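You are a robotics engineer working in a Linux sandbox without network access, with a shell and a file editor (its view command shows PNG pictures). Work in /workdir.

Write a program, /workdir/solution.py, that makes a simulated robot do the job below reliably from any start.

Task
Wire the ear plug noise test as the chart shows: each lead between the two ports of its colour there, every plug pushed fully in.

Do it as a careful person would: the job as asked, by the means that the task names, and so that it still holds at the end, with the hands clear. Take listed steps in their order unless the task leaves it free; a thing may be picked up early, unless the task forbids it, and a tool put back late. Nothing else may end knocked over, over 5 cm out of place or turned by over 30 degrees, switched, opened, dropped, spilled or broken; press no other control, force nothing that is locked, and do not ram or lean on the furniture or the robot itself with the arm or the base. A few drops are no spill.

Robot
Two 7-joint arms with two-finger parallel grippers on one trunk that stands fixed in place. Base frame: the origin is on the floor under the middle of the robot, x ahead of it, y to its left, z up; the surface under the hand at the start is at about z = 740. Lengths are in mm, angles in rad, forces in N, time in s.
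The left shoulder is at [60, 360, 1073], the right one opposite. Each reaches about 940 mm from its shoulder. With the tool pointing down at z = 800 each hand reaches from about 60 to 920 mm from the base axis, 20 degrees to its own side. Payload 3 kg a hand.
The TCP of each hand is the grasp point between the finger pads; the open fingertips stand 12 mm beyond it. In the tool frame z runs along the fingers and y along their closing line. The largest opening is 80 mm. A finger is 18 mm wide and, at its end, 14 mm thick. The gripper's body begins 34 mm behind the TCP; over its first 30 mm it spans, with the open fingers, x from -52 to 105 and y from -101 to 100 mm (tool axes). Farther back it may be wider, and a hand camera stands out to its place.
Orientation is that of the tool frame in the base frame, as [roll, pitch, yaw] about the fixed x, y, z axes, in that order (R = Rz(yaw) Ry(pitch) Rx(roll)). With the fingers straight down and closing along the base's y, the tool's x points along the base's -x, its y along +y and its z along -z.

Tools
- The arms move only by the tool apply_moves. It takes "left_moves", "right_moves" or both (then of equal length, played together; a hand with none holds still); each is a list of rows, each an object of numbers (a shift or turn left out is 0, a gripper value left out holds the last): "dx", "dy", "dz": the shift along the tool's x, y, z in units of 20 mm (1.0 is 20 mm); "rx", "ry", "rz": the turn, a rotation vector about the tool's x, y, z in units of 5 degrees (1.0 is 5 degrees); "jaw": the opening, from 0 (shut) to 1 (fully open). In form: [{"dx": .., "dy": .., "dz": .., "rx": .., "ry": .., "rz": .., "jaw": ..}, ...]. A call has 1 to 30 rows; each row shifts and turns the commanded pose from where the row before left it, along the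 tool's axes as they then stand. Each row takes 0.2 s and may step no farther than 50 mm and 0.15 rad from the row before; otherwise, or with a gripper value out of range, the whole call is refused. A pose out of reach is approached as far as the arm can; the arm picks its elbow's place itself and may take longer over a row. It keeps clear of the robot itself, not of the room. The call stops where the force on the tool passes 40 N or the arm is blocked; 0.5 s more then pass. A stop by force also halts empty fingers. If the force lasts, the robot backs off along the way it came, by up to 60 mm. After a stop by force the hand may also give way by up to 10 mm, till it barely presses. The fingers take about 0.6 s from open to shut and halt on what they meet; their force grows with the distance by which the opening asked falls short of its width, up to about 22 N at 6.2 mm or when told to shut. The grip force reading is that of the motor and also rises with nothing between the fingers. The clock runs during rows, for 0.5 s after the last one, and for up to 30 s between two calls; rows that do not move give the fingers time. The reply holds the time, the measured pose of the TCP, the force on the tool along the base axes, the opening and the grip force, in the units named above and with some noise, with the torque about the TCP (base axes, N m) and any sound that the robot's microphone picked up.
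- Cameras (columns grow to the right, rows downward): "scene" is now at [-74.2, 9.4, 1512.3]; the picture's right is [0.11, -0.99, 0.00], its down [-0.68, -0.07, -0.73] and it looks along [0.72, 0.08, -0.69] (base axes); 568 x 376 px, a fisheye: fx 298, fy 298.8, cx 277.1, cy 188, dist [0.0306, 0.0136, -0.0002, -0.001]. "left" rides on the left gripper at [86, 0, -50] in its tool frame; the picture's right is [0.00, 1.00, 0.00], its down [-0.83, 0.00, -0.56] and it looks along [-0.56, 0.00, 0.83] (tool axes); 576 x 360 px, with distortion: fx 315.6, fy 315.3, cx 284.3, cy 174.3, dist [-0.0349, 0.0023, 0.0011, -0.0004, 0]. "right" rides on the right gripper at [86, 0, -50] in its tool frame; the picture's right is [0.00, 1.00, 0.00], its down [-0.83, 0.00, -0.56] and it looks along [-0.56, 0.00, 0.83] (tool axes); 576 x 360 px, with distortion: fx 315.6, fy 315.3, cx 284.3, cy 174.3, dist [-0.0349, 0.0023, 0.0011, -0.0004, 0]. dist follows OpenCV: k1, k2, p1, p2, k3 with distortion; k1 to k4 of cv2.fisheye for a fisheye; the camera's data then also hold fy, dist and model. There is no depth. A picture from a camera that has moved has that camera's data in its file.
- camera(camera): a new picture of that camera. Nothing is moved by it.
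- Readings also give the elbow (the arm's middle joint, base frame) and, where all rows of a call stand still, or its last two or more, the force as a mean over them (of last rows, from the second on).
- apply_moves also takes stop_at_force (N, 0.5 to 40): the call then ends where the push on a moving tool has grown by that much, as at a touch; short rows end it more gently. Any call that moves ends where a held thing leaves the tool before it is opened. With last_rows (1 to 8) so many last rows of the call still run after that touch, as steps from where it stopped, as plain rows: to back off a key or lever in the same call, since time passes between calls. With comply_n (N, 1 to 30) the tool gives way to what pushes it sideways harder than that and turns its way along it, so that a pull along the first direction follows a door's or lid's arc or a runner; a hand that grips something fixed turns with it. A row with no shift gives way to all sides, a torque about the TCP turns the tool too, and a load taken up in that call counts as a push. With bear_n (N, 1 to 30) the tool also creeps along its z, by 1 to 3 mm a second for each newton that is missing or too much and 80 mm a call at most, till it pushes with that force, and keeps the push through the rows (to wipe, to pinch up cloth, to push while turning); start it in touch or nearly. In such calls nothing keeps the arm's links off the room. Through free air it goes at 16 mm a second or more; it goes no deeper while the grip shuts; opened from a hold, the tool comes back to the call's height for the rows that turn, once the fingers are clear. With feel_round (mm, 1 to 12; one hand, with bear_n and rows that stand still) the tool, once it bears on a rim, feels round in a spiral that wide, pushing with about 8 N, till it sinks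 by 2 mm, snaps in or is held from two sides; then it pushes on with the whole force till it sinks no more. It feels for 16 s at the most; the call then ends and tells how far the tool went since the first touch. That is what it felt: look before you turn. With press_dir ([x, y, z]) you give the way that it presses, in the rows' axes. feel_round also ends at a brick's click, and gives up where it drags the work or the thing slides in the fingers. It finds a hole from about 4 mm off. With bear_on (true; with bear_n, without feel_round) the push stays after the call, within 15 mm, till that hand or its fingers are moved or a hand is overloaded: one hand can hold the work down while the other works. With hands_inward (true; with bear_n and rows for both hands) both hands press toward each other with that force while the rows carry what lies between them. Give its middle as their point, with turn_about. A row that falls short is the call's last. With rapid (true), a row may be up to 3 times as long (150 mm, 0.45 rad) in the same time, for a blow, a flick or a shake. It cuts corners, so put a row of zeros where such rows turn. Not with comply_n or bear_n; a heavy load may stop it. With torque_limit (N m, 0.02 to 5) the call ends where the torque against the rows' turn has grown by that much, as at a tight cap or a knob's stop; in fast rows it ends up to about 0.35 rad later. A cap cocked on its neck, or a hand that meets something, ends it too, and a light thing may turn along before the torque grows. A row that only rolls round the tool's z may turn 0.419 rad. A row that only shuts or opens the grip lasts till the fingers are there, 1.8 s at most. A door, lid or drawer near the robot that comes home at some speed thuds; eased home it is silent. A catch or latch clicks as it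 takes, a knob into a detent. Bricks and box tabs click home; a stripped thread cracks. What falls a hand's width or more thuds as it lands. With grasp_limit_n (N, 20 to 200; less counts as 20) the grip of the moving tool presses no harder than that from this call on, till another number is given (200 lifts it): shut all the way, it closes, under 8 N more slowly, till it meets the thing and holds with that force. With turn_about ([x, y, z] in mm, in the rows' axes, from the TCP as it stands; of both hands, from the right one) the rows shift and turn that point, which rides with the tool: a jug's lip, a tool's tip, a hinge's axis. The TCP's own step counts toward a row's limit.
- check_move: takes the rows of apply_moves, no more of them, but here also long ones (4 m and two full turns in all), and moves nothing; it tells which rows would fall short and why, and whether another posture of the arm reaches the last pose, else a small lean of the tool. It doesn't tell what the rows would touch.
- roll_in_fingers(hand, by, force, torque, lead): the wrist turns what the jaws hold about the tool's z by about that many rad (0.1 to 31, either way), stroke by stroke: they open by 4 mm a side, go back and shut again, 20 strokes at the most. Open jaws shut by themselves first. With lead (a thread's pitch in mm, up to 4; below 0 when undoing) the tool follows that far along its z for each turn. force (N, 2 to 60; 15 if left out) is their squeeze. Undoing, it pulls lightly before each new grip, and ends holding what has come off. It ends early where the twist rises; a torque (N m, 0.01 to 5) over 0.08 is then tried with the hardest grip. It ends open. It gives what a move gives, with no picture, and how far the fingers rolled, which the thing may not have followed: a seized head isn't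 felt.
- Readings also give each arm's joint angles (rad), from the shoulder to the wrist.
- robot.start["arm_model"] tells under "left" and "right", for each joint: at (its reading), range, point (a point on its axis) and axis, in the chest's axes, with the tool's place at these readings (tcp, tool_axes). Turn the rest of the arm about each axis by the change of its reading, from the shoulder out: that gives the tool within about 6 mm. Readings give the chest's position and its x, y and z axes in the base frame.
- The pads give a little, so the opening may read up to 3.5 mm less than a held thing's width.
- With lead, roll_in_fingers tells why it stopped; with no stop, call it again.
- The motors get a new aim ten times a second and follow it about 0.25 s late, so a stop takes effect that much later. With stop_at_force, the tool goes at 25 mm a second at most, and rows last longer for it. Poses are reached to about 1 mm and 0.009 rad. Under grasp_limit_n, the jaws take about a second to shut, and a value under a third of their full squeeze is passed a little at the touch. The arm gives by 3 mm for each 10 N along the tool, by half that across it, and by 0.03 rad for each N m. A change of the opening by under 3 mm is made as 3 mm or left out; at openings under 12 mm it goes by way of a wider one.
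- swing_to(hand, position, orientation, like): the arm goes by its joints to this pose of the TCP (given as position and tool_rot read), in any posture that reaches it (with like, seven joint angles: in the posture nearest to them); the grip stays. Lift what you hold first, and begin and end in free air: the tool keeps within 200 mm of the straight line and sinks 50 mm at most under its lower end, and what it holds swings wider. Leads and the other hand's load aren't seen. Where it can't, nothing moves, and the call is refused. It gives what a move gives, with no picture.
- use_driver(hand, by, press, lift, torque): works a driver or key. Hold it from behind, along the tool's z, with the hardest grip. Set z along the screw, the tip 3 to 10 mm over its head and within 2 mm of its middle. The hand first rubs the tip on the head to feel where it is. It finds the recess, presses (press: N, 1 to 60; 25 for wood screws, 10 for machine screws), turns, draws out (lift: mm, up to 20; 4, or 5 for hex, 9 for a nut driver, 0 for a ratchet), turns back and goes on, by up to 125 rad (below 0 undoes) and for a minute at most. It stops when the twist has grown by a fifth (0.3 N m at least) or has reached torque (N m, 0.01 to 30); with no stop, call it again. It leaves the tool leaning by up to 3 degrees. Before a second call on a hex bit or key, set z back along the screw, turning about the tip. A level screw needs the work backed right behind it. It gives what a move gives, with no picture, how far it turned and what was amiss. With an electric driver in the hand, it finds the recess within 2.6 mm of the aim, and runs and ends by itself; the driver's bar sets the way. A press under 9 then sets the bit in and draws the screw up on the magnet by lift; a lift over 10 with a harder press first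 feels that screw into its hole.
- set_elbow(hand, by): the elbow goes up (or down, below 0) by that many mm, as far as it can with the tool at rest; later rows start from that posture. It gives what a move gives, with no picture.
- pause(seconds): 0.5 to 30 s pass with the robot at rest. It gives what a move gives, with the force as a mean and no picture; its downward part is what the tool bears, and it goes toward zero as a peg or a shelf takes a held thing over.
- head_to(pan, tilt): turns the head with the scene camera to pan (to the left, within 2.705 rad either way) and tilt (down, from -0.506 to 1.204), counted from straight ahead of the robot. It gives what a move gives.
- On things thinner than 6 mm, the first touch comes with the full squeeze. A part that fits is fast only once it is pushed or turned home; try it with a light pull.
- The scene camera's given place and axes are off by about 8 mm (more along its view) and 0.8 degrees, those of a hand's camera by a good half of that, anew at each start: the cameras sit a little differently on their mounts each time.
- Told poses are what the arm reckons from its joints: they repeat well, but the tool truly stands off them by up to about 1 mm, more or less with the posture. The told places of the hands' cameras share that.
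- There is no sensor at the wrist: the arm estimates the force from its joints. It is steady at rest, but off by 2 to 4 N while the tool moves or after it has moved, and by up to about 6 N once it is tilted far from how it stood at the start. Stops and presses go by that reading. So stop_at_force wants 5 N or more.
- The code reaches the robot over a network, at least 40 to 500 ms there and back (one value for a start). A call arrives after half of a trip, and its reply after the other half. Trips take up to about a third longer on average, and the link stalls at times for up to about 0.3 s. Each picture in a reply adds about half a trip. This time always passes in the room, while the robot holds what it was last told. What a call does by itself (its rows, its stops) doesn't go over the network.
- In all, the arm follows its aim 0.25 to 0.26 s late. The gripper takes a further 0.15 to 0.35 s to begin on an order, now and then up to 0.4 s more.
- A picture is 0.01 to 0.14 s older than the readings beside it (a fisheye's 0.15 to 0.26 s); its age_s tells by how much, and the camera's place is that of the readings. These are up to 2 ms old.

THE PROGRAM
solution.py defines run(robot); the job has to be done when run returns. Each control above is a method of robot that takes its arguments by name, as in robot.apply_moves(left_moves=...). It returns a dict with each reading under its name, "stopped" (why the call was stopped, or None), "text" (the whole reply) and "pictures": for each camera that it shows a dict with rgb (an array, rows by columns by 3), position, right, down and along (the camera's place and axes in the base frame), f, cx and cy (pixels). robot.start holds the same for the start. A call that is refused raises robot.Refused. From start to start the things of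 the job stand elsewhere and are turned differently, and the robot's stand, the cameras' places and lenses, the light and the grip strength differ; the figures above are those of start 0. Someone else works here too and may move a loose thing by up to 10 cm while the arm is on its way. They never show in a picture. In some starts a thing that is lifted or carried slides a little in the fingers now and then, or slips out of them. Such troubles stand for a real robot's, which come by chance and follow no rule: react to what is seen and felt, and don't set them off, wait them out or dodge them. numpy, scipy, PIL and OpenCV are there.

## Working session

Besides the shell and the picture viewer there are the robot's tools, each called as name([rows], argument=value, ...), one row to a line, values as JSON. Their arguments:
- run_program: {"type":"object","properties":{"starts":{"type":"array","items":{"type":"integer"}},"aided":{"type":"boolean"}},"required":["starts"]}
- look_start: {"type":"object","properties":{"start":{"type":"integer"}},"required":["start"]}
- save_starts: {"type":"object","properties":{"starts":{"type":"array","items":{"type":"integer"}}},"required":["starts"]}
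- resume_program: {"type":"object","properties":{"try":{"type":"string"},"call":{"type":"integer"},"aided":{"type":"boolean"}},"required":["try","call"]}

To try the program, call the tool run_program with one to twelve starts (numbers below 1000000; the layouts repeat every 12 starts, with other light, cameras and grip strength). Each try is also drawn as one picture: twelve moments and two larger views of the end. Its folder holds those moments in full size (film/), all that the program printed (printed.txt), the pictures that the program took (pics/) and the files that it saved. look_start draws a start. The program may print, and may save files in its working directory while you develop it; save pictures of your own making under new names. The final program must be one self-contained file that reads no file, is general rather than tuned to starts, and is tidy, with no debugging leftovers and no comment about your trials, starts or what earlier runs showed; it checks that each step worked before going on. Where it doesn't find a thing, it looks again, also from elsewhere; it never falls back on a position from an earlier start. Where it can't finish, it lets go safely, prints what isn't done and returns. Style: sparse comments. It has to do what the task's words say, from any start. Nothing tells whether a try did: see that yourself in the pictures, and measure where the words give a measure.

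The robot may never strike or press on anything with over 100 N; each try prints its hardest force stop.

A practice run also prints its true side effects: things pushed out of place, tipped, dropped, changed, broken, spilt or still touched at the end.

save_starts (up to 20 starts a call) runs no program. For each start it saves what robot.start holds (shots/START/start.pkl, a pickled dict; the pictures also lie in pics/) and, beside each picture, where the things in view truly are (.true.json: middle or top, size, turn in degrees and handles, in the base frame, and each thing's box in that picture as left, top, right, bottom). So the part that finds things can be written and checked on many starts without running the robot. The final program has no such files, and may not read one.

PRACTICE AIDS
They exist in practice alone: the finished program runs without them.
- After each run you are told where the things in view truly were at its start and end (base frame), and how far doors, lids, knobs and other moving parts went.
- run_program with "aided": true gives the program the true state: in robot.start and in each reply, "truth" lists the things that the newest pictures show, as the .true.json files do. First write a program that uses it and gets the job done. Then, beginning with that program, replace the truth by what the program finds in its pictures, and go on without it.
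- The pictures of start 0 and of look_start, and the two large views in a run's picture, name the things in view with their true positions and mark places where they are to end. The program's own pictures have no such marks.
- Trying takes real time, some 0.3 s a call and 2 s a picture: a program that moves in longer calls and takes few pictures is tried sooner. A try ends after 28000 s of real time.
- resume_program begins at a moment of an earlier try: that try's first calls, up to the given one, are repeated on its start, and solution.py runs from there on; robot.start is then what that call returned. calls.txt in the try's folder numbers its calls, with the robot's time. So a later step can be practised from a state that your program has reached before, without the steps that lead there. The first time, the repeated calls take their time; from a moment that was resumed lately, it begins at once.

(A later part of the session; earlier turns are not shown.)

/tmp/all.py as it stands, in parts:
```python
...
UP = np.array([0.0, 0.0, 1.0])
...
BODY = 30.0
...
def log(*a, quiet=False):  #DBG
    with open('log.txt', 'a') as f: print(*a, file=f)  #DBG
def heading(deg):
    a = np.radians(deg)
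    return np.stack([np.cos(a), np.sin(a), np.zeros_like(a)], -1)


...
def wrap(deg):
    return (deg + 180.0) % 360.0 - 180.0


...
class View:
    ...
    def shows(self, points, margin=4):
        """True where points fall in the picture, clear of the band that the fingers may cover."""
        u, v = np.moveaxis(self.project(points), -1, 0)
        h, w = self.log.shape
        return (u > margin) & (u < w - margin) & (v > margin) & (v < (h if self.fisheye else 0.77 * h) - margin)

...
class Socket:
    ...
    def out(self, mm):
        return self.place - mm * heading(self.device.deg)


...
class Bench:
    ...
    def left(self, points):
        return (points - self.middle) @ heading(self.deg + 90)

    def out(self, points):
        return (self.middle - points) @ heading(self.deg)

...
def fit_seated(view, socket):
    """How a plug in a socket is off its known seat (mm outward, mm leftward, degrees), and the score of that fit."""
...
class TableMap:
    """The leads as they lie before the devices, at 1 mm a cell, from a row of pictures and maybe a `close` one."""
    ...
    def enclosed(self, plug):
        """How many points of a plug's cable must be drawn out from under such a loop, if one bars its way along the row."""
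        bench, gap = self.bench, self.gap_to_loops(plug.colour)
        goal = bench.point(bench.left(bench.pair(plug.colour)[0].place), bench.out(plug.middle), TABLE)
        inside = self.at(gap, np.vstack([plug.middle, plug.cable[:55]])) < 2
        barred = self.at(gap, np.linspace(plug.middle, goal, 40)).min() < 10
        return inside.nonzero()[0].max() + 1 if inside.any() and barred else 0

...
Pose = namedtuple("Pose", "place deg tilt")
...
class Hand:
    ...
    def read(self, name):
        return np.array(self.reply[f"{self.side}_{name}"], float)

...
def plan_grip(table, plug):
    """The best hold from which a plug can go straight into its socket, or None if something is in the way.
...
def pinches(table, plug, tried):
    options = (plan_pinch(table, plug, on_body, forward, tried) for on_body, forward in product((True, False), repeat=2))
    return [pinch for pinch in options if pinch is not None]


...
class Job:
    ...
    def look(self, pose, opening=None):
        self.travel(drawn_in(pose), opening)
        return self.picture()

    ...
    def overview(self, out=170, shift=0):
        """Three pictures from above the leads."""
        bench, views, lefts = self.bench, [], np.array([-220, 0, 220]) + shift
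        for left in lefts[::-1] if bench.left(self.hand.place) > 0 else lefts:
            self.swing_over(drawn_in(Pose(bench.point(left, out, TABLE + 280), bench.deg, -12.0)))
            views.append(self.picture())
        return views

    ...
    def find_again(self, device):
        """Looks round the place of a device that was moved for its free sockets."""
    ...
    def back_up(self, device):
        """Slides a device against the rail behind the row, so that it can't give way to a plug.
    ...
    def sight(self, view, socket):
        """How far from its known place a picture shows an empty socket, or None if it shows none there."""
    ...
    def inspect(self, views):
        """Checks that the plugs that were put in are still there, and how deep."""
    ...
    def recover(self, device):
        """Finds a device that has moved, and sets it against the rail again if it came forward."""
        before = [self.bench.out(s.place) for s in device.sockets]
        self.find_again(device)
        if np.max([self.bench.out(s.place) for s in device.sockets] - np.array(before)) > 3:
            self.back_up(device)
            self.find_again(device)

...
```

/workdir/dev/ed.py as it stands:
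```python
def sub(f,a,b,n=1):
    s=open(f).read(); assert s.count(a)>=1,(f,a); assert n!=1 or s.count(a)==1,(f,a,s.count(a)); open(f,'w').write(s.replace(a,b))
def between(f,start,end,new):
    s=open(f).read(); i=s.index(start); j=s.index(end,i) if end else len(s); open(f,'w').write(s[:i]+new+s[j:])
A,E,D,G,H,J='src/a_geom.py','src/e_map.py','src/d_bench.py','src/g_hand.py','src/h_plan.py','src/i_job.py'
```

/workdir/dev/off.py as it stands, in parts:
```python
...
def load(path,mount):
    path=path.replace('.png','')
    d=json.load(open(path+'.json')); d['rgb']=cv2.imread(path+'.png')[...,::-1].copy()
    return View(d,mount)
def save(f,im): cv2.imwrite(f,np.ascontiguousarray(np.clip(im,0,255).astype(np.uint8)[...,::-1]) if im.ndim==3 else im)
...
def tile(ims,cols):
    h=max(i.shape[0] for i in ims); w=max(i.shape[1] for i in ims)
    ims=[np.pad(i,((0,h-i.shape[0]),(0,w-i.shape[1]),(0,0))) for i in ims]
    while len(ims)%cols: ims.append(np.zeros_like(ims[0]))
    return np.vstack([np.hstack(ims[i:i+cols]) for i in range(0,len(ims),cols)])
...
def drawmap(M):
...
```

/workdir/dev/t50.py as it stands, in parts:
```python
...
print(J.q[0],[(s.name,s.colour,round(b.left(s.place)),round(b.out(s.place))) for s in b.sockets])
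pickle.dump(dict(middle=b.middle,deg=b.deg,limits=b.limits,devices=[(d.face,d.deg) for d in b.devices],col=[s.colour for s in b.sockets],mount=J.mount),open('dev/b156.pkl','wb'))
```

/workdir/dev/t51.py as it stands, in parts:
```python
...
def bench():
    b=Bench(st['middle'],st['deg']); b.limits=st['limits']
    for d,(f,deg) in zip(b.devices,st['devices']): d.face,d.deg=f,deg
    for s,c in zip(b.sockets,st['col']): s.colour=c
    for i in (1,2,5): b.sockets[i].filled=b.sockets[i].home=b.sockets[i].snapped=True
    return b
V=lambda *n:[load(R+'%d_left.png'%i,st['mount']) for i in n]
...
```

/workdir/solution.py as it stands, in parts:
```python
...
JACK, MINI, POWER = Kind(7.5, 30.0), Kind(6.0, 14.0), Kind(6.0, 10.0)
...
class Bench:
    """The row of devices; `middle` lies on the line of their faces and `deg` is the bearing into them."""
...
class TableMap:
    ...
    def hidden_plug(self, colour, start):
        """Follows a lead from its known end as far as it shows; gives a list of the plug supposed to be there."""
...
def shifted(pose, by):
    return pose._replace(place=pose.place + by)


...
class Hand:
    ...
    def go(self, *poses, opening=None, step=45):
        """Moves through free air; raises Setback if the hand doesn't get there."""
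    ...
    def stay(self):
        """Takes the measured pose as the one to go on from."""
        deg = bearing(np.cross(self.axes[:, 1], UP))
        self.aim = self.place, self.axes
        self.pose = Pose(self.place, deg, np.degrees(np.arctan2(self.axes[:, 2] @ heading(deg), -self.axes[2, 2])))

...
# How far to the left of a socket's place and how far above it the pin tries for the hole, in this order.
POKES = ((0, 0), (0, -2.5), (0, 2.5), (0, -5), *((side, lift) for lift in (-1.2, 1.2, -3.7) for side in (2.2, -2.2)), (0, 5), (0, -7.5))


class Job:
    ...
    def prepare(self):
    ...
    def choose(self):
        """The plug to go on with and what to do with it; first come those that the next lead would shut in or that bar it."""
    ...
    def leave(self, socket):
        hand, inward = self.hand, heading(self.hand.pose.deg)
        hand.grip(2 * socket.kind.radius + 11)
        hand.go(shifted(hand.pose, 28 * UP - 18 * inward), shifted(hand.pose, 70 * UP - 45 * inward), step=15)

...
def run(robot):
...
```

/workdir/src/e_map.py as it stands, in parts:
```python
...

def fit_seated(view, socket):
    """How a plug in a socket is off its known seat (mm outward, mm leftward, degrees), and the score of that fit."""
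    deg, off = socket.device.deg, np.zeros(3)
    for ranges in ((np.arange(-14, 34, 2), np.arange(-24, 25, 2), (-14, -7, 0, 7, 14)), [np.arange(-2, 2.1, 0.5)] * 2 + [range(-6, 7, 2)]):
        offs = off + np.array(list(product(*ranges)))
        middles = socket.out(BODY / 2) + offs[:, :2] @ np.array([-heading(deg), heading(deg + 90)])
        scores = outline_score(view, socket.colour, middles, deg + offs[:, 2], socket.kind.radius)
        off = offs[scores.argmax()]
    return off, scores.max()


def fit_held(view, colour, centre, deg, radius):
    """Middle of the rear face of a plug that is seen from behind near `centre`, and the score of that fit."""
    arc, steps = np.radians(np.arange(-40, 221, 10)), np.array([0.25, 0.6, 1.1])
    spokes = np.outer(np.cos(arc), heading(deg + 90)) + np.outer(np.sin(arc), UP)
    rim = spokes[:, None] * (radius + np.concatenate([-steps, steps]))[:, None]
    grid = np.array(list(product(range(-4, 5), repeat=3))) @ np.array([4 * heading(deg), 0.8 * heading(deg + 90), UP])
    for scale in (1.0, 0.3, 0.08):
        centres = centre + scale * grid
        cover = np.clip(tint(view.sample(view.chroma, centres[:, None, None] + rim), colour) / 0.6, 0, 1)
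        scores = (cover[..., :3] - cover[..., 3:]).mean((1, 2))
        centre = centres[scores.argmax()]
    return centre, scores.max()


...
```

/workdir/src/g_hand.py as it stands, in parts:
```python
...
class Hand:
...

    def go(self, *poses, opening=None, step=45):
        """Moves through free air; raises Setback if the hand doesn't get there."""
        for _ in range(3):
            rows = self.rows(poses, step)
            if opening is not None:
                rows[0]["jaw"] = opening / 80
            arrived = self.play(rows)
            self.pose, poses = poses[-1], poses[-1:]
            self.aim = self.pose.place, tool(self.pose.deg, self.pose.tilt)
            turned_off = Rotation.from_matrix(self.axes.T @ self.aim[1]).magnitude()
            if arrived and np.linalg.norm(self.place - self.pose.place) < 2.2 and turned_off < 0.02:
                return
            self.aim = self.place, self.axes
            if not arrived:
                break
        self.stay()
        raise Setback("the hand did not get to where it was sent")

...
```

View /tmp/m.png

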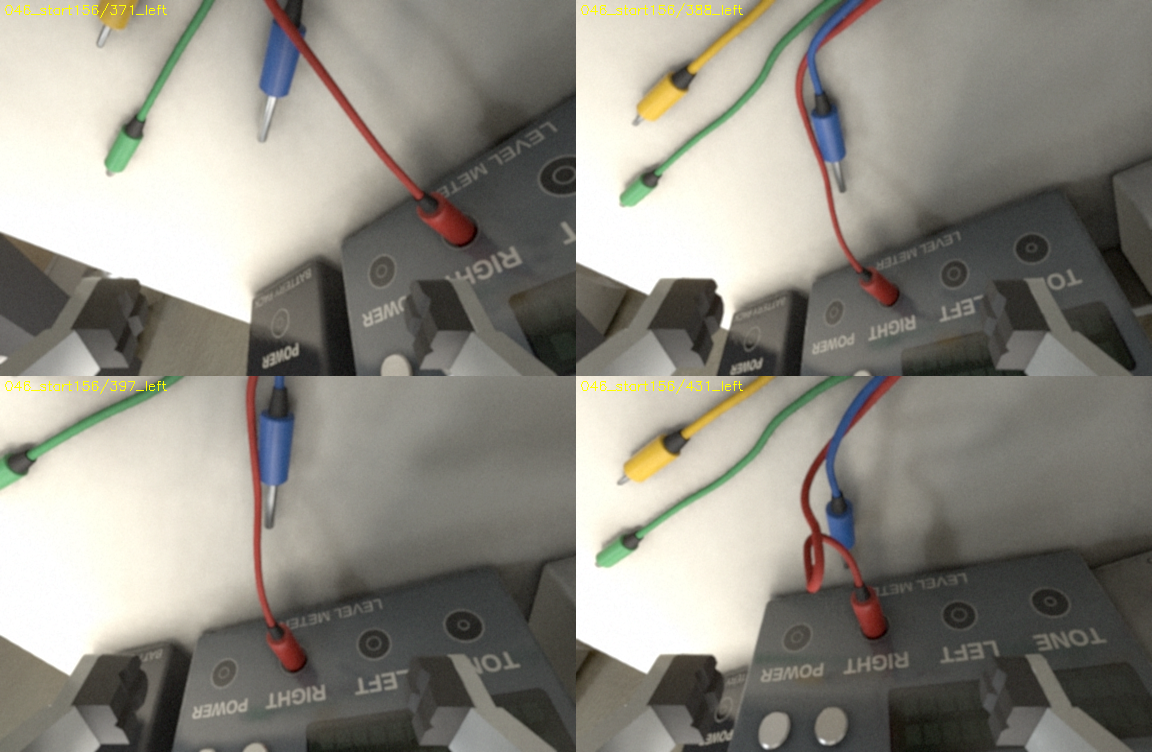

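```bash
cd /workdir && sed -n 236,262p src/i_job.py | cut -c1-200 && grep -n "def outline_score" -A14 src/e_map.py && grep -n "def recover" -A9 src/i_job.py && grep -n "def survey" -A8 src/i_job.py && cat dev/ed.py dev/build.py
```

```text
            log('  ring off left %.2f up %.2f like %.2f score %.2f' % (off @ heading(deg + 90), off[2], likeness, _))  #DBG
            if likeness > 0.75 and np.linalg.norm(off) < 4:
                return off
        return None

    def inspect(self, views):
        """Checks that the plugs that were put in are still there, and how deep."""
        for socket in [s for s in self.bench.sockets if s.filled]:
            fits = [fit_seated(v, socket) for v in views if v.shows(socket.out(BODY), 15)]
            (off, score), empty = max(fits, key=lambda f: f[1], default=(np.zeros(3), 0)), False
            log('  inspect', socket.name, off, '%.2f' % score)  #DBG
            for side in (40, -40):
                if score < 0.42 or off[0] > 0.5:
                    with suppress(Setback):
                        above = socket.out(75) - side * heading(socket.device.deg + 90) + 135 * UP
                        view = self.look(Pose(above, socket.device.deg, 0.0))
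                        off, score = fit_seated(view, socket)
                        empty = (score < 0.42 or off[0] > socket.kind.pin) and (empty or self.sight(view, socket) is not None)
                        log('  inspect closer', socket.name, off, '%.2f' % score, empty)  #DBG
            if empty or score < 0.3 and not socket.home:
                socket.filled = socket.home = socket.snapped = False
            elif score > 0.3:
                socket.home, socket.plug_off = socket.home and off[0] < (3 if socket.snapped else 1.2), off

    def socket_for(self, plug):
        """The socket on the plug's own side, unless the other one spares dragging the lead's far end."""
        free, mate = [s for s in self.bench.pair(plug.colour) if not s.filled], self.table.mate(plug)
7:def outline_score(view, colour, middles, degs, radius):
8-    """How well level plug bodies at these poses fit the edge of their colour in a picture (1 at best)."""
9-    axis = heading(degs)[:, None]
10-    sight = (middles - view.eye)[:, None]
11-    side = np.cross(axis, sight)
12-    side /= np.linalg.norm(side, axis=2, keepdims=True)
13-    rim = np.cross(side, axis)
14-    rim *= -np.sign(np.sum(rim * sight, 2, keepdims=True) * np.sum(axis * sight, 2, keepdims=True) + 1e-9)
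15-    run, arc = np.linspace(-0.9, 0.9, 8), np.radians(np.linspace(25, 155, 6))
16-    on_axis = np.concatenate([run, run, np.ones(6), -np.ones(6)])[:, None]
17-    on_side = np.concatenate([np.ones(8), -np.ones(8), np.cos(arc), np.cos(arc)])[:, None]
18-    on_rim = np.concatenate([np.zeros(16), np.sin(arc), -np.sin(arc)])[:, None]
19-    outward = np.where(np.abs(on_axis) == 1, on_axis * axis, on_side * side)
20-    edge = middles[:, None] + on_axis * BODY / 2 * axis + radius * (on_side * side + on_rim * rim)
21-    steps = np.array([0.5, 1.2, 2.2, 3.4])
680:    def recover(self, device):
681-        """Finds a device that has moved, and sets it against the rail again if it came forward."""
682-        before = [self.bench.out(s.place) for s in device.sockets]
683-        self.find_again(device)
684-        if np.max([self.bench.out(s.place) for s in device.sockets] - np.array(before)) > 3:
685-            self.back_up(device)
686-            self.find_again(device)
687-
688-    def work(self):
689-        try:
223:    def survey(self, **where):
224-        bench, views = self.bench, self.overview(**where)
225-        self.inspect(views)
226-        self.table = TableMap(bench, views)
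227-        if bench.limits is None and self.table.plugs:
228-            bench.limits = self.table.limits()
229-            log('limits', bench.limits)  #DBG
230-
231-    def sight(self, view, socket):
def sub(f,a,b,n=1):
    s=open(f).read(); assert s.count(a)>=1,(f,a); assert n!=1 or s.count(a)==1,(f,a,s.count(a)); open(f,'w').write(s.replace(a,b))
def between(f,start,end,new):
    s=open(f).read(); i=s.index(start); j=s.index(end,i) if end else len(s); open(f,'w').write(s[:i]+new+s[j:])
A,E,D,G,H,J='src/a_geom.py','src/e_map.py','src/d_bench.py','src/g_hand.py','src/h_plan.py','src/i_job.py'
import glob,sys,re,pickle
import numpy as np
src=''.join(open(f).read() for f in sorted(glob.glob('/workdir/src/*.py')))
if 'final' in sys.argv: src=''.join(l for l in src.splitlines(True) if '#DBG' not in l)
src=re.sub(r'\n{4,}','\n\n\n',src).rstrip()+'\n'
if 'resume' in sys.argv:
    run,n=sys.argv[2],int(sys.argv[3]); r=glob.glob('/workdir/runs/%s*'%run)[0]
    st=pickle.load(open(glob.glob(r+'/map%02d*.pkl'%n)[0],'rb'))
    mount=st.get('mount'); mount=eval(re.findall(r'mount (\[.*\])',open(r+'/log.txt').read())[-1]) if mount is None else mount.tolist()
    fs=[f for f in sorted(glob.glob(r+'/pics/*.png'),key=lambda f:int(f.split('/')[-1].split('_')[0])) if not f.split('/')[-1].startswith('000')]
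    print('resume',r.split('/')[-1],'at call',fs[st['views'][2]-1].split('/')[-1])
    src=src.replace('            self.prepare()\n','            restore(self)\n')+'''
def restore(job):
    job.mount[:] = %r; b = job.bench = Bench(np.array(%r), %r); job.hand.stay()
    for d, (f, deg) in zip(b.devices, %r): d.face, d.deg = np.array(f), deg
    for s, (c, f, h) in zip(b.sockets, %r): s.colour, s.filled, s.home = c, f, h
    b.limits = tuple(np.array(x) for x in %r)
'''%(mount,st['middle'].tolist(),float(st['deg']),[(f.tolist(),float(d)) for f,d in st['devices']],[(c,bool(f),bool(h)) for c,f,h in st['sockets']],[x.tolist() for x in st['limits']])
if 'resume' in sys.argv and len(sys.argv)>4: src=src.replace('ROUNDS = 40','ROUNDS = '+sys.argv[4])
compile(src,'solution.py','exec')
open('/workdir/solution.py','w').write(src); print(len(src.splitlines()),'lines')
```

```bash
cd /workdir && python3 - <<'E'
exec(open('dev/ed.py').read())
between(E,"def fit_seated(view, socket):","        offs = off +",'''def fit_seated(view, socket, outward=34, sideways=24, turn=14):
    """How a plug in a socket is off its known seat (mm outward, mm leftward, degrees), and the score of that fit."""
    deg, off = socket.device.deg, np.zeros(3)
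    coarse = range(-14, outward, 2), range(-sideways, sideways + 1, 2), range(-turn, turn + 1, 7)
    for ranges in (coarse, [np.arange(-2, 2.1, 0.5)] * 2 + [range(-6, 7, 2)]):
''')
between(J,"    def inspect(self, views):","    def socket_for",'''    def inspect(self, views):
        """Checks that the plugs that were put in are still there, and how deep; gives the devices that must be looked for."""
        dragged = set()
        for socket in [s for s in self.bench.sockets if s.filled]:
            shown = [v for v in views if v.shows(socket.out(BODY), 15)]
            (off, score), empty = best_fit(shown, socket), False
            log('  inspect', socket.name, off, '%.2f' % score)  #DBG
            for side in (40, -40):
                if score < 0.42 or off[0] > 0.5:
                    with suppress(Setback):
                        above = socket.out(75) - side * heading(socket.device.deg + 90) + 135 * UP
                        shown.append(self.look(Pose(above, socket.device.deg, 0.0)))
                        off, score = fit_seated(shown[-1], socket)
                        empty = (score < 0.42 or off[0] > socket.kind.pin) and (empty or self.sight(shown[-1], socket) is not None)
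                        log('  inspect closer', socket.name, off, '%.2f' % score, empty)  #DBG
            # Neither the plug nor an empty socket is there: the lead has pulled the device away.
            if socket.home and score < 0.42 and not empty:
                if not all(s.filled for s in socket.device.sockets):
                    dragged.add(socket.device)
                    continue
                off, score = best_fit(shown[-2:], socket, outward=90, sideways=50, turn=28)
                log('  inspect wide', socket.name, off, '%.2f' % score)  #DBG
            if empty or score < 0.3 and not socket.home:
                socket.filled = socket.home = socket.snapped = False
            elif score > 0.3:
                socket.home, socket.plug_off = socket.home and off[0] < (3 if socket.snapped else 1.2), off
        return dragged

''')
sub(E,"def fit_held(",'''def best_fit(views, socket, **ranges):
    return max((fit_seated(view, socket, **ranges) for view in views), key=lambda fit: fit[1], default=(np.zeros(3), 0))


def fit_held(''')
sub(J,'''        self.inspect(views)
        self.table = TableMap(bench, views)''','''        for device in self.inspect(views):
            self.recover(device)
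            views = self.overview(**where)
            self.inspect(views)
        self.table = TableMap(bench, views)''')
sub(J,'''        before = [self.bench.out(s.place) for s in device.sockets]
        self.find_again(device)
        if np.max([self.bench.out(s.place) for s in device.sockets] - np.array(before)) > 3:
            self.back_up(device)
            self.find_again(device)
''','''        before = {s: self.bench.out(s.place) for s in device.sockets}
        self.find_again(device)
        for least in (3, 6, 6):
            log('recover', device.name, [round(self.bench.out(s.place) - out, 1) for s, out in before.items()], round(device.deg - self.bench.deg, 1))  #DBG
            if any(self.bench.out(s.place) > out + least for s, out in before.items()):
                self.back_up(device)
                self.find_again(device)
''')
sub(G,"opening=None, step=45):","opening=None, step=28):")
E
cat > dev/t52.py <<'E'
exec(open('/workdir/dev/t51.py').read().split("if __name__=='__main__':\n  ims")[0])
b=bench(); s=b.sockets[5]
for n in (434,436,438,440,442):
    v=V(n)[0]; t=time.time(); print(n,fit_seated(v,s),best_fit([v],s,outward=90,sideways=50,turn=28),'%.1f'%(time.time()-t))
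E
python3 dev/t52.py; rm -f log.txt; grep -n "def log" -A4 src/*.py | cut -c1-200
```

```text
434 (array([23.5, 26. ,  7. ]), np.float32(0.06437429)) (array([ 48.5,  36. , -16. ]), np.float32(0.6340975)) 1.2
436 (array([-12.,  18., -12.]), np.float32(0.051408462)) (array([ 48. ,  35.5, -14. ]), np.float32(0.6221894)) 0.7
438 (array([ 25.5,  26. , -20. ]), np.float32(0.116384156)) (array([ 48.,  35., -12.]), np.float32(0.67618287)) 1.0
440 (array([23., 26.,  7.]), np.float32(0.056820277)) (array([ 49.,  36., -16.]), np.float32(0.7574296)) 0.7
442 (array([ 23.,  26., -13.]), np.float32(0.046065666)) (array([ 49.,  37., -14.]), np.float32(0.7505951)) 0.7
src/a_geom.py:43:def log(*a, quiet=False):  #DBG
src/a_geom.py-44-    with open('log.txt', 'a') as f: print(*a, file=f)  #DBG
src/a_geom.py-45-def heading(deg):
src/a_geom.py-46-    a = np.radians(deg)
src/a_geom.py-47-    return np.stack([np.cos(a), np.sin(a), np.zeros_like(a)], -1)
```

```bash
cd /workdir && cat > dev/testbuild.py <<'E'
import subprocess,pickle,sys
subprocess.run(['python3','dev/build.py'])
src=open('solution.py').read(); st=pickle.load(open('dev/b156.pkl','rb'))
src=src.replace('        try:\n            self.prepare()\n','        try:\n            restore(self) if self.robot.start["clock"] > 100 else self.prepare()\n')
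src=src.replace('        socket.home = socket.snapped\n        self.leave(socket)','        socket.home = socket.snapped\n        drag(self, socket)\n        self.leave(socket)')
src+='''
def restore(job):
    job.mount[:] = %r; b = job.bench = Bench(np.array(%r), %r); job.hand.stay(); job.resumed = True
    for d, (f, deg) in zip(b.devices, %r): d.face, d.deg = np.array(f), deg
    for s, c in zip(b.sockets, %r): s.colour = c
    for i in (1, 2, 5): b.sockets[i].filled = b.sockets[i].home = b.sockets[i].snapped = True
    b.limits = tuple(np.array(x) for x in %r)
def drag(job, socket):
    done = job.__dict__.setdefault('dragged', set()); d = socket.device
    if getattr(job, 'resumed', 0) or d in done or not socket.snapped or socket.kind == POWER: return
    if all(s.filled for s in d.sockets) or d.name == 'level meter':
        done.add(d); p = job.hand.pose
        with suppress(Setback):
            job.hand.go(shifted(p, -20 * heading(p.deg)), Pose(p.place - 52 * heading(p.deg) + 6 * heading(p.deg + 90), p.deg + 7, p.tilt), step=4)
        log('DRAGGED', d.name, job.hand.read('contact_force'))
'''%(st['mount'].tolist(),st['middle'].tolist(),float(st['deg']),[(f.tolist(),float(d)) for f,d in st['devices']],st['col'],[x.tolist() for x in st['limits']])
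compile(src,'s','exec'); open('solution.py','w').write(src)
E
python3 dev/testbuild.py; grep -c "drag(self" solution.py; grep -c "restore(self)" solution.py
```

```text
1913 lines
1
1
```

resume_program(try="046_start156", call=384)

```text
start 156: the program ran to its end; ended at 1208 s after 323 calls; force stops 3, the hardest at 44 N; side effects: none; picture: runs/047_start156/film.png
truly, at the start (base frame, mm): yellow lead middle [608.0, 286.0, 743.0]; yellow plug middle [785.0, 436.0, 746.0], turned -47.0 degrees; blue lead middle [584.0, 114.0, 743.0]; blue plug middle [767.0, 268.0, 747.0], turned 130.0 degrees; blue plug middle [404.0, -45.0, 747.0], turned -49.0 degrees; red lead middle [714.0, 208.0, 743.0]; red plug middle [885.0, 376.0, 747.0], turned 134.0 degrees; red plug middle [542.0, 40.0, 747.0], turned -45.0 degrees; green lead middle [569.0, 220.0, 743.0]; green plug middle [738.0, 377.0, 746.0], turned -47.0 degrees; green plug middle [400.0, 65.0, 746.0], turned 132.0 degrees; battery pack middle [511.0, -115.0, 784.0], turned -138.0 degrees; level meter middle [638.0, 6.0, 799.0], turned -135.0 degrees; wiring chart middle [771.0, -34.0, 934.0], turned -136.0 degrees; test ear block middle [788.0, 146.0, 787.0], turned -135.0 degrees; tone speaker middle [886.0, 247.0, 816.0], turned -136.0 degrees
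truly, at the end (base frame, mm): yellow lead middle [677.0, 281.0, 762.0]; yellow plug middle [843.0, 289.0, 780.0], turned 47.0 degrees; yellow plug middle [654.0, 116.0, 780.0], turned 36.0 degrees; blue lead middle [628.0, 232.0, 761.0]; blue plug middle [770.0, 206.0, 780.0], turned 45.0 degrees; blue plug middle [544.0, 64.0, 748.0], turned 19.0 degrees; red lead middle [578.0, 156.0, 762.0]; red plug middle [728.0, 163.0, 780.0], turned -135.0 degrees; red plug middle [586.0, 36.0, 780.0], turned -135.0 degrees; green lead middle [411.0, -3.0, 760.0]; green plug middle [464.0, -71.0, 779.0], turned -132.0 degrees; green plug middle [542.0, 6.0, 780.0], turned -131.0 degrees; tone speaker middle [887.0, 244.0, 816.0], turned -135.0 degrees; test ear block middle [788.0, 145.0, 787.0], turned -135.0 degrees; level meter middle [647.0, 13.0, 799.0], turned -135.0 degrees; wiring chart middle [771.0, -34.0, 934.0], turned -136.0 degrees
Not done: no plug is seated in level meter LEFT
```

```bash
cd /workdir && grep -vE "ring off|inspect (test|level meter (TONE|POWER)|speak|batt)" runs/047_start156/log.txt | cut -c1-150 | grep -E "recover|MAP|SETB|back|inspect level meter RIGHT|closer" | head -60; ls runs/047_start156 | grep jpg | tr '\n' ' '
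```

```text
  inspect level meter RIGHT [23.5 26.   5. ] 0.07
  inspect closer level meter RIGHT [ 25.5  26.  -20. ] 0.07 False
  inspect closer level meter RIGHT [24. 26. 11.] 0.04 False
recover level meter [np.float64(24.9), np.float64(38.0), np.float64(51.0), np.float64(64.1)] -13.4
  push back level meter POWER by 3.9 True
  push back level meter TONE by 7.4 True
  push back level meter POWER by 10.5 True
  push back level meter TONE by 12.4 True
  push back level meter POWER by 23.3 True
  push back level meter TONE by 14.7 True
  push back level meter POWER by 28.3 True
  push back level meter TONE by 16.1 True
  push back level meter POWER by 40.7 False
  push back level meter TONE by 18.4 True
  push back level meter POWER by 42.2 False
  push back level meter TONE by 18.8 True
recover level meter [np.float64(4.0), np.float64(9.5), np.float64(15.0), np.float64(20.4)] -4.9
  push back level meter POWER by 7.5 True
  push back level meter TONE by -0.5 True
  push back level meter POWER by 19.0 False
  push back level meter TONE by 1.1 True
  push back level meter POWER by 19.1 True
  push back level meter TONE by 1.2 True
  push back level meter POWER by 19.2 True
recover level meter [np.float64(0.6), np.float64(0.3), np.float64(0.1), np.float64(-0.1)] 1.4
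  inspect level meter RIGHT [-2. -1.  0.] 0.65
MAP map01_survey clock 891.0
MAP map02_close clock 896.9
  grip green -204.0 157.0 -132 skew 0 tilt 31 behind 27 -> level meter POWER back 0
  inspect level meter RIGHT [-1.5 -0.5  0. ] 0.63
MAP map03_survey clock 963.6
MAP map04_close clock 970.0
  grip green 129.0 200.0 21 skew -19 tilt 31 behind 27 -> battery pack POWER back 0
  inspect level meter RIGHT [-2. -1.  0.] 0.65
MAP map05_survey clock 1054.2
MAP map06_close clock 1061.2
  grip yellow -133.0 218.0 -140 skew 0 tilt 31 behind 27 -> level meter TONE back 0
  inspect level meter RIGHT [-2. -1.  0.] 0.64
MAP map07_survey clock 1117.9
MAP map08_close clock 1125.4
  grip yellow 321.0 179.0 16 skew 0 tilt 31 behind 27 -> speaker INPUT back 0
  inspect level meter RIGHT [-1.  0.  0.] 0.65
MAP map09_survey clock 1175.8
  inspect closer speaker INPUT [-3.  -0.5  0. ] 0.68 False
  inspect closer test ears LEFT [-0.5 -0.5  2. ] 0.69 False
  inspect closer test ears RIGHT [-1.5  0.   0. ] 0.70 False
  inspect closer level meter TONE [-1.  -0.5  0. ] 0.72 False
  inspect level meter RIGHT [0. 0. 0.] 0.00
  inspect closer level meter RIGHT [-1.  -0.5  0. ] 0.71 False
  inspect closer level meter POWER [-3.  -0.5  0. ] 0.63 False
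  inspect closer battery pack POWER [-2.5 -1.   2. ] 0.59 False
MAP map10_survey clock 1196.5
  inspect level meter RIGHT [-1.  -0.5  2. ] 0.68
MAP map11_survey clock 1207.4
map01_survey.jpg map02_close.jpg map03_survey.jpg map04_close.jpg map05_survey.jpg map06_close.jpg map07_survey.jpg map08_close.jpg map09_survey.jpg map10_survey.jpg map11_survey.jpg 
```

```bash
cd /workdir && python3 dev/build.py >/dev/null && cat > dev/t53.py <<'E'
import sys; sys.argv=sys.argv[:1]
exec(open('/workdir/dev/t31.py').read().split("if __name__")[0])
r='/workdir/runs/047_start156'
fs=[f for f in sorted(glob.glob(r+'/pics/*.png'),key=lambda f:int(f.split('/')[-1].split('_')[0])) if not f.split('/')[-1].startswith('000')]
ims=[]
for n in (1,9):
    st=pickle.load(open(glob.glob(r+'/map%02d*.pkl'%n)[0],'rb'))
    b=Bench(st['middle'],st['deg']); b.limits=st['limits']
    for d,(f,deg) in zip(b.devices,st['devices']): d.face,d.deg=f,deg
    for s,(c,f,h) in zip(b.sockets,st['sockets']): s.colour,s.filled,s.home=c,f,h
    vs=[load(fs[i-1],st['mount']) for i in st['views']]
    M=TableMap(b,vs[:3])
    for p in M.plugs:
        print(n,p.colour,round(b.left(p.middle)),round(b.out(p.middle)),round(wrap(p.deg-b.deg)),'%.2f'%p.score,len(p.cable),'E',M.enclosed(p),plan_grip(M,p) is not None,[(round(float(q.cost),1),int(q.overhang),q.forward) for q in pinches(M,p,[])])
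    ims.append(drawmap(M)[:300,230:850]); ims.append(cv2.resize(vs[1].rgb[::-1,::-1][40:320],None,fx=1.07,fy=1.07))
save('/tmp/m.png',tile(ims,2))
E
python3 dev/t53.py; rm -f log.txt
```

```text
1 yellow -139 186 -89 0.64 98 E 0 True [(0.0, -20, True), (0.0, -20, False), (1.9, 12, True), (1.9, 12, False)]
1 yellow 317 160 86 0.64 98 E 0 True [(0.0, -20, True), (0.0, -20, False), (1.2, 12, True), (1.2, 12, False)]
1 green 243 149 88 0.65 98 E 0 False [(1.0, -20, True), (1.0, -20, False), (14.1, 196, True), (16.1, 224, False)]
1 green -215 156 -85 0.64 98 E 0 True [(0.0, -20, True), (0.0, -20, False), (1.1, 16, True), (1.1, 16, False)]
```

View /tmp/m.png

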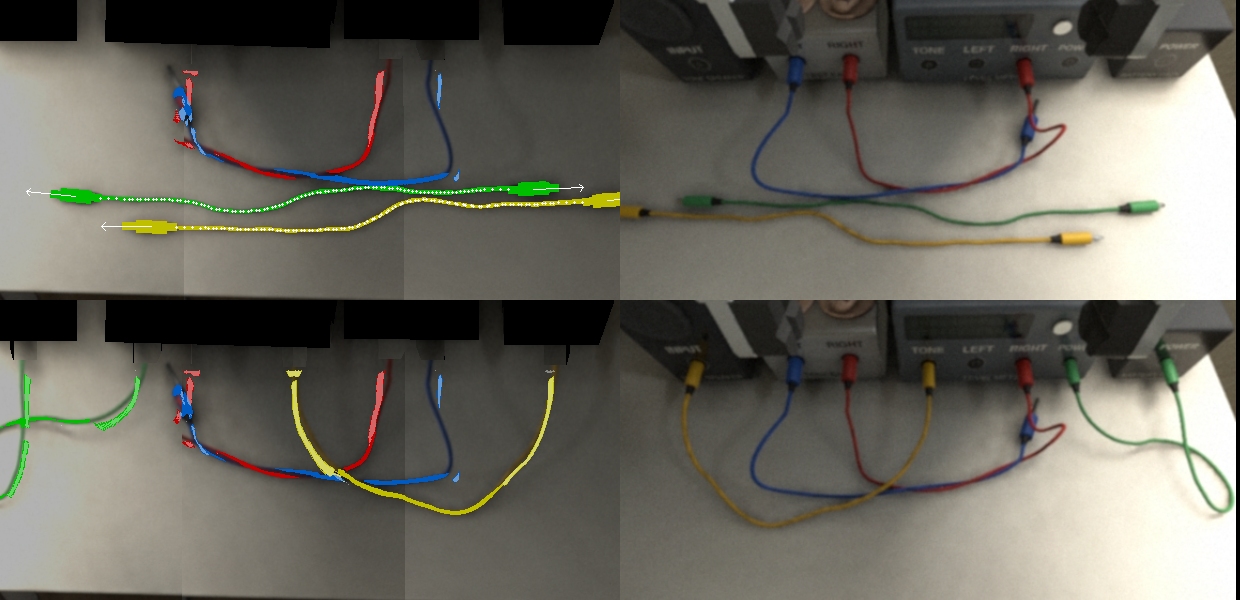

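```bash
cd /workdir && sed -n '/def find_plugs/,/def mate/p' src/e_map.py | grep -v DBG | head -130
```

```text
    def find_plugs(self, colour):
        pair = self.bench.pair(colour)
        rows, cols = peaks(cv2.GaussianBlur(np.clip(self.tints[colour] / 0.6, 0, 1), (0, 0), 4.5), 21, 0.42)
        found = []
        for r, k in zip(rows[:7], cols[:7]):
            if self.seen[r, k]:
                found.append(fit_plug(self.sources[self.source[r, k]], colour, self.points[r, k], pair[0].kind.radius))
        plugs = []
        for middle, deg, score in sorted(found, key=lambda f: -f[2]):
            if score > 0.42 and self.bench.margin(middle) > -22 and all(np.linalg.norm(middle - p.middle) > 11 for p in plugs):
                plugs.append(Plug(colour, middle, deg, score, self.trace(colour, middle, deg)))
        seated = [s for s in pair if s.filled]
        plugs = plugs[:len(pair) - len(seated)]
        if len(seated) == 1 and not (plugs and len(plugs[0].cable) > 14):
            far = self.hidden_plug(colour, [seated[0].out(50), seated[0].out(90)])
            return [plugs[0]._replace(cable=far[0].cable, unseen=far[0].unseen)] if plugs and far else plugs or far
        if not seated and len(plugs) == 1:
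            return plugs + self.hidden_plug(colour, [plugs[0].middle] * 2)
        return plugs

    def hidden_plug(self, colour, start):
        """Follows a lead from its known end as far as it shows; gives a list of the plug supposed to be there."""
        shown, steps = self.coloured(colour), []
        way, disc = self.gap_to(shown) < 9, cv2.getStructuringElement(cv2.MORPH_ELLIPSE, (9, 9))
        front = reached = self.trail(np.array(start), 50) & way
        while front.any():
            steps.append(self.points[front & shown])
            front = (cv2.dilate(reached.astype(np.uint8), disc) > 0) & way & ~reached
            reached = reached | front
        path = []
        for points in filter(len, steps[::-1]):
            gaps = np.linalg.norm(points - (path[-1] if path else points[0]), axis=1)
            path.append(points[gaps < gaps.min() + 4].mean(0))
        if len(path) < 22:
            return []
        return [Plug(colour, path[0], bearing(path[0] - path[6]), 0, np.array(path[8:]), max(CABLE_LENGTH - 30 - 4 * len(steps), 0))]

    def trace(self, colour, middle, deg):
        """Points of the cable, 4 mm apart, from the end of a plug's relief on."""
        image = cv2.GaussianBlur(np.minimum(self.tints[colour], 0.8), (0, 0), 1.0)
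        deg, turns, ahead = deg + 180, np.arange(-30, 31, 2.0), np.arange(3.0, 16.0, 2.0)
        path, blind = [at_height(middle + (BODY / 2 + RELIEF) * heading(deg), TABLE + CABLE_RADIUS)], 0
        while len(path) < CABLE_LENGTH / 4 and blind < 6:
            support = self.at(image, path[-1] + heading(deg + turns)[:, None] * ahead[:, None]).mean(1)
            best = np.argmax(support - 0.002 * np.abs(turns))
            deg += turns[best]
            path.append(path[-1] + 4 * heading(deg))
            blind = 0 if self.at(image, path[-1]) > 0.15 else blind + 1
        return np.array(path[:len(path) - blind])
```

```bash
cd /workdir && python3 - <<'E'
exec(open('dev/ed.py').read())
sub(E,"""            far = self.hidden_plug(colour, [seated[0].out(50), seated[0].out(90)])
""","""            short, long = ([seated[0].out(50), seated[0].out(reach)] for reach in (90, 140))
            far = self.hidden_plug(colour, short) or self.hidden_plug(colour, long)
""")
sub(J,"""POKES = ((0, 0), (0, -2.5), (0, 2.5), (0, -5), *((side, lift) for lift in (-1.2, 1.2, -3.7) for side in (2.2, -2.2)), (0, 5), (0, -7.5))""",
"""POKES = ((0, 0), (0, -2.5), (0, 2.5), (0, -5),
         *((side, lift) for lift in (-1.2, 1.2, -3.7) for side in (2.2, -2.2)), (0, 5), (0, -7.5))""")
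E
cat >> dev/t53.py <<'E'
for n in (1,):
    st=pickle.load(open(glob.glob(r+'/map%02d*.pkl'%n)[0],'rb'))
    for s,(c,f,h) in zip(b.sockets,st['sockets']): s.colour,s.filled,s.home=c,f,h
    M=TableMap(b,[load(fs[i-1],st['mount']) for i in st['views']][:3])
    J=Job.__new__(Job); J.bench,J.table,J.hand=b,M,H()
    J.failures,J.presses,J.tried=Counter(),Counter(),defaultdict(list); J.barred=[]; J.order=[]
    print(say(J,J.choose()))
E
python3 dev/t53.py | cut -c1-200; rm -f log.txt; python3 dev/build.py final && python3 dev/lint.py; diff old/solution_046.py solution.py | grep -c '^[<>]'; diff old/solution_046.py solution.py | grep '^>' | cut -c1-140; cp -r src old/src_048; cp solution.py old/solution_048.py
```

```text
1 yellow -139 186 -89 0.64 98 E 0 True [(0.0, -20, True), (0.0, -20, False), (1.9, 12, True), (1.9, 12, False)]
1 yellow 317 160 86 0.64 98 E 0 True [(0.0, -20, True), (0.0, -20, False), (1.2, 12, True), (1.2, 12, False)]
1 green 243 149 88 0.65 98 E 0 False [(1.0, -20, True), (1.0, -20, False), (14.6, 208, True), (16.1, 224, False)]
1 green -215 156 -85 0.64 98 E 0 True [(0.0, -20, True), (0.0, -20, False), (1.1, 16, True), (1.1, 16, False)]
1 blue -14 129 -83 0.00 28 E 0 False []
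9 blue -15 128 -82 0.00 25 E 0 False []
grip green(-215,156) skew 0 tilt 31 behind 27 -> level meter POWER
1859 lines
undefined set()
51
> def fit_seated(view, socket, outward=34, sideways=24, turn=14):
>     coarse = range(-14, outward, 2), range(-sideways, sideways + 1, 2), range(-turn, turn + 1, 7)
>     for ranges in (coarse, [np.arange(-2, 2.1, 0.5)] * 2 + [range(-6, 7, 2)]):
> def best_fit(views, socket, **ranges):
>     return max((fit_seated(view, socket, **ranges) for view in views), key=lambda fit: fit[1], default=(np.zeros(3), 0))
> 
> 
>             short, long = ([seated[0].out(50), seated[0].out(reach)] for reach in (90, 140))
>             far = self.hidden_plug(colour, short) or self.hidden_plug(colour, long)
>     def go(self, *poses, opening=None, step=28):
> POKES = ((0, 0), (0, -2.5), (0, 2.5), (0, -5),
>          *((side, lift) for lift in (-1.2, 1.2, -3.7) for side in (2.2, -2.2)), (0, 5), (0, -7.5))
>         for device in self.inspect(views):
>             self.recover(device)
>             views = self.overview(**where)
>             self.inspect(views)
>         """Checks that the plugs that were put in are still there, and how deep; gives the devices that must be looked for."""
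>         dragged = set()
>             shown = [v for v in views if v.shows(socket.out(BODY), 15)]
>             (off, score), empty = best_fit(shown, socket), False
>                         shown.append(self.look(Pose(above, socket.device.deg, 0.0)))
>                         off, score = fit_seated(shown[-1], socket)
>                         empty = (score < 0.42 or off[0] > socket.kind.pin) and (empty or self.sight(shown[-1], socket) is not None)
>             # Neither the plug nor an empty socket is there: the lead has pulled the device away.
>             if socket.home and score < 0.42 and not empty:
>                 if not all(s.filled for s in socket.device.sockets):
>                     dragged.add(socket.device)
>                     continue
>                 off, score = best_fit(shown[-2:], socket, outward=90, sideways=50, turn=28)
>         return dragged
>         before = {s: self.bench.out(s.place) for s in device.sockets}
>         for least in (3, 6, 6):
>             if any(self.bench.out(s.place) > out + least for s, out in before.items()):
>                 self.back_up(device)
>                 self.find_again(device)
```

```bash
cd /workdir && python3 - <<'E'
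exec(open('dev/ed.py').read())
sub(E,"""            short, long = ([seated[0].out(50), seated[0].out(reach)] for reach in (90, 140))
            far = self.hidden_plug(colour, short) or self.hidden_plug(colour, long)
""","""            far = self.hidden_plug(colour, [seated[0].out(50), seated[0].out(90)])
""")
E
python3 dev/build.py final && python3 dev/lint.py; grep -nE "DBG|pickle|restore|drag\(|imwrite" solution.py; rm -rf old/src_048; cp -r src old/src_048; cp solution.py old/solution_048.py
```

```text
1858 lines
undefined set()
```

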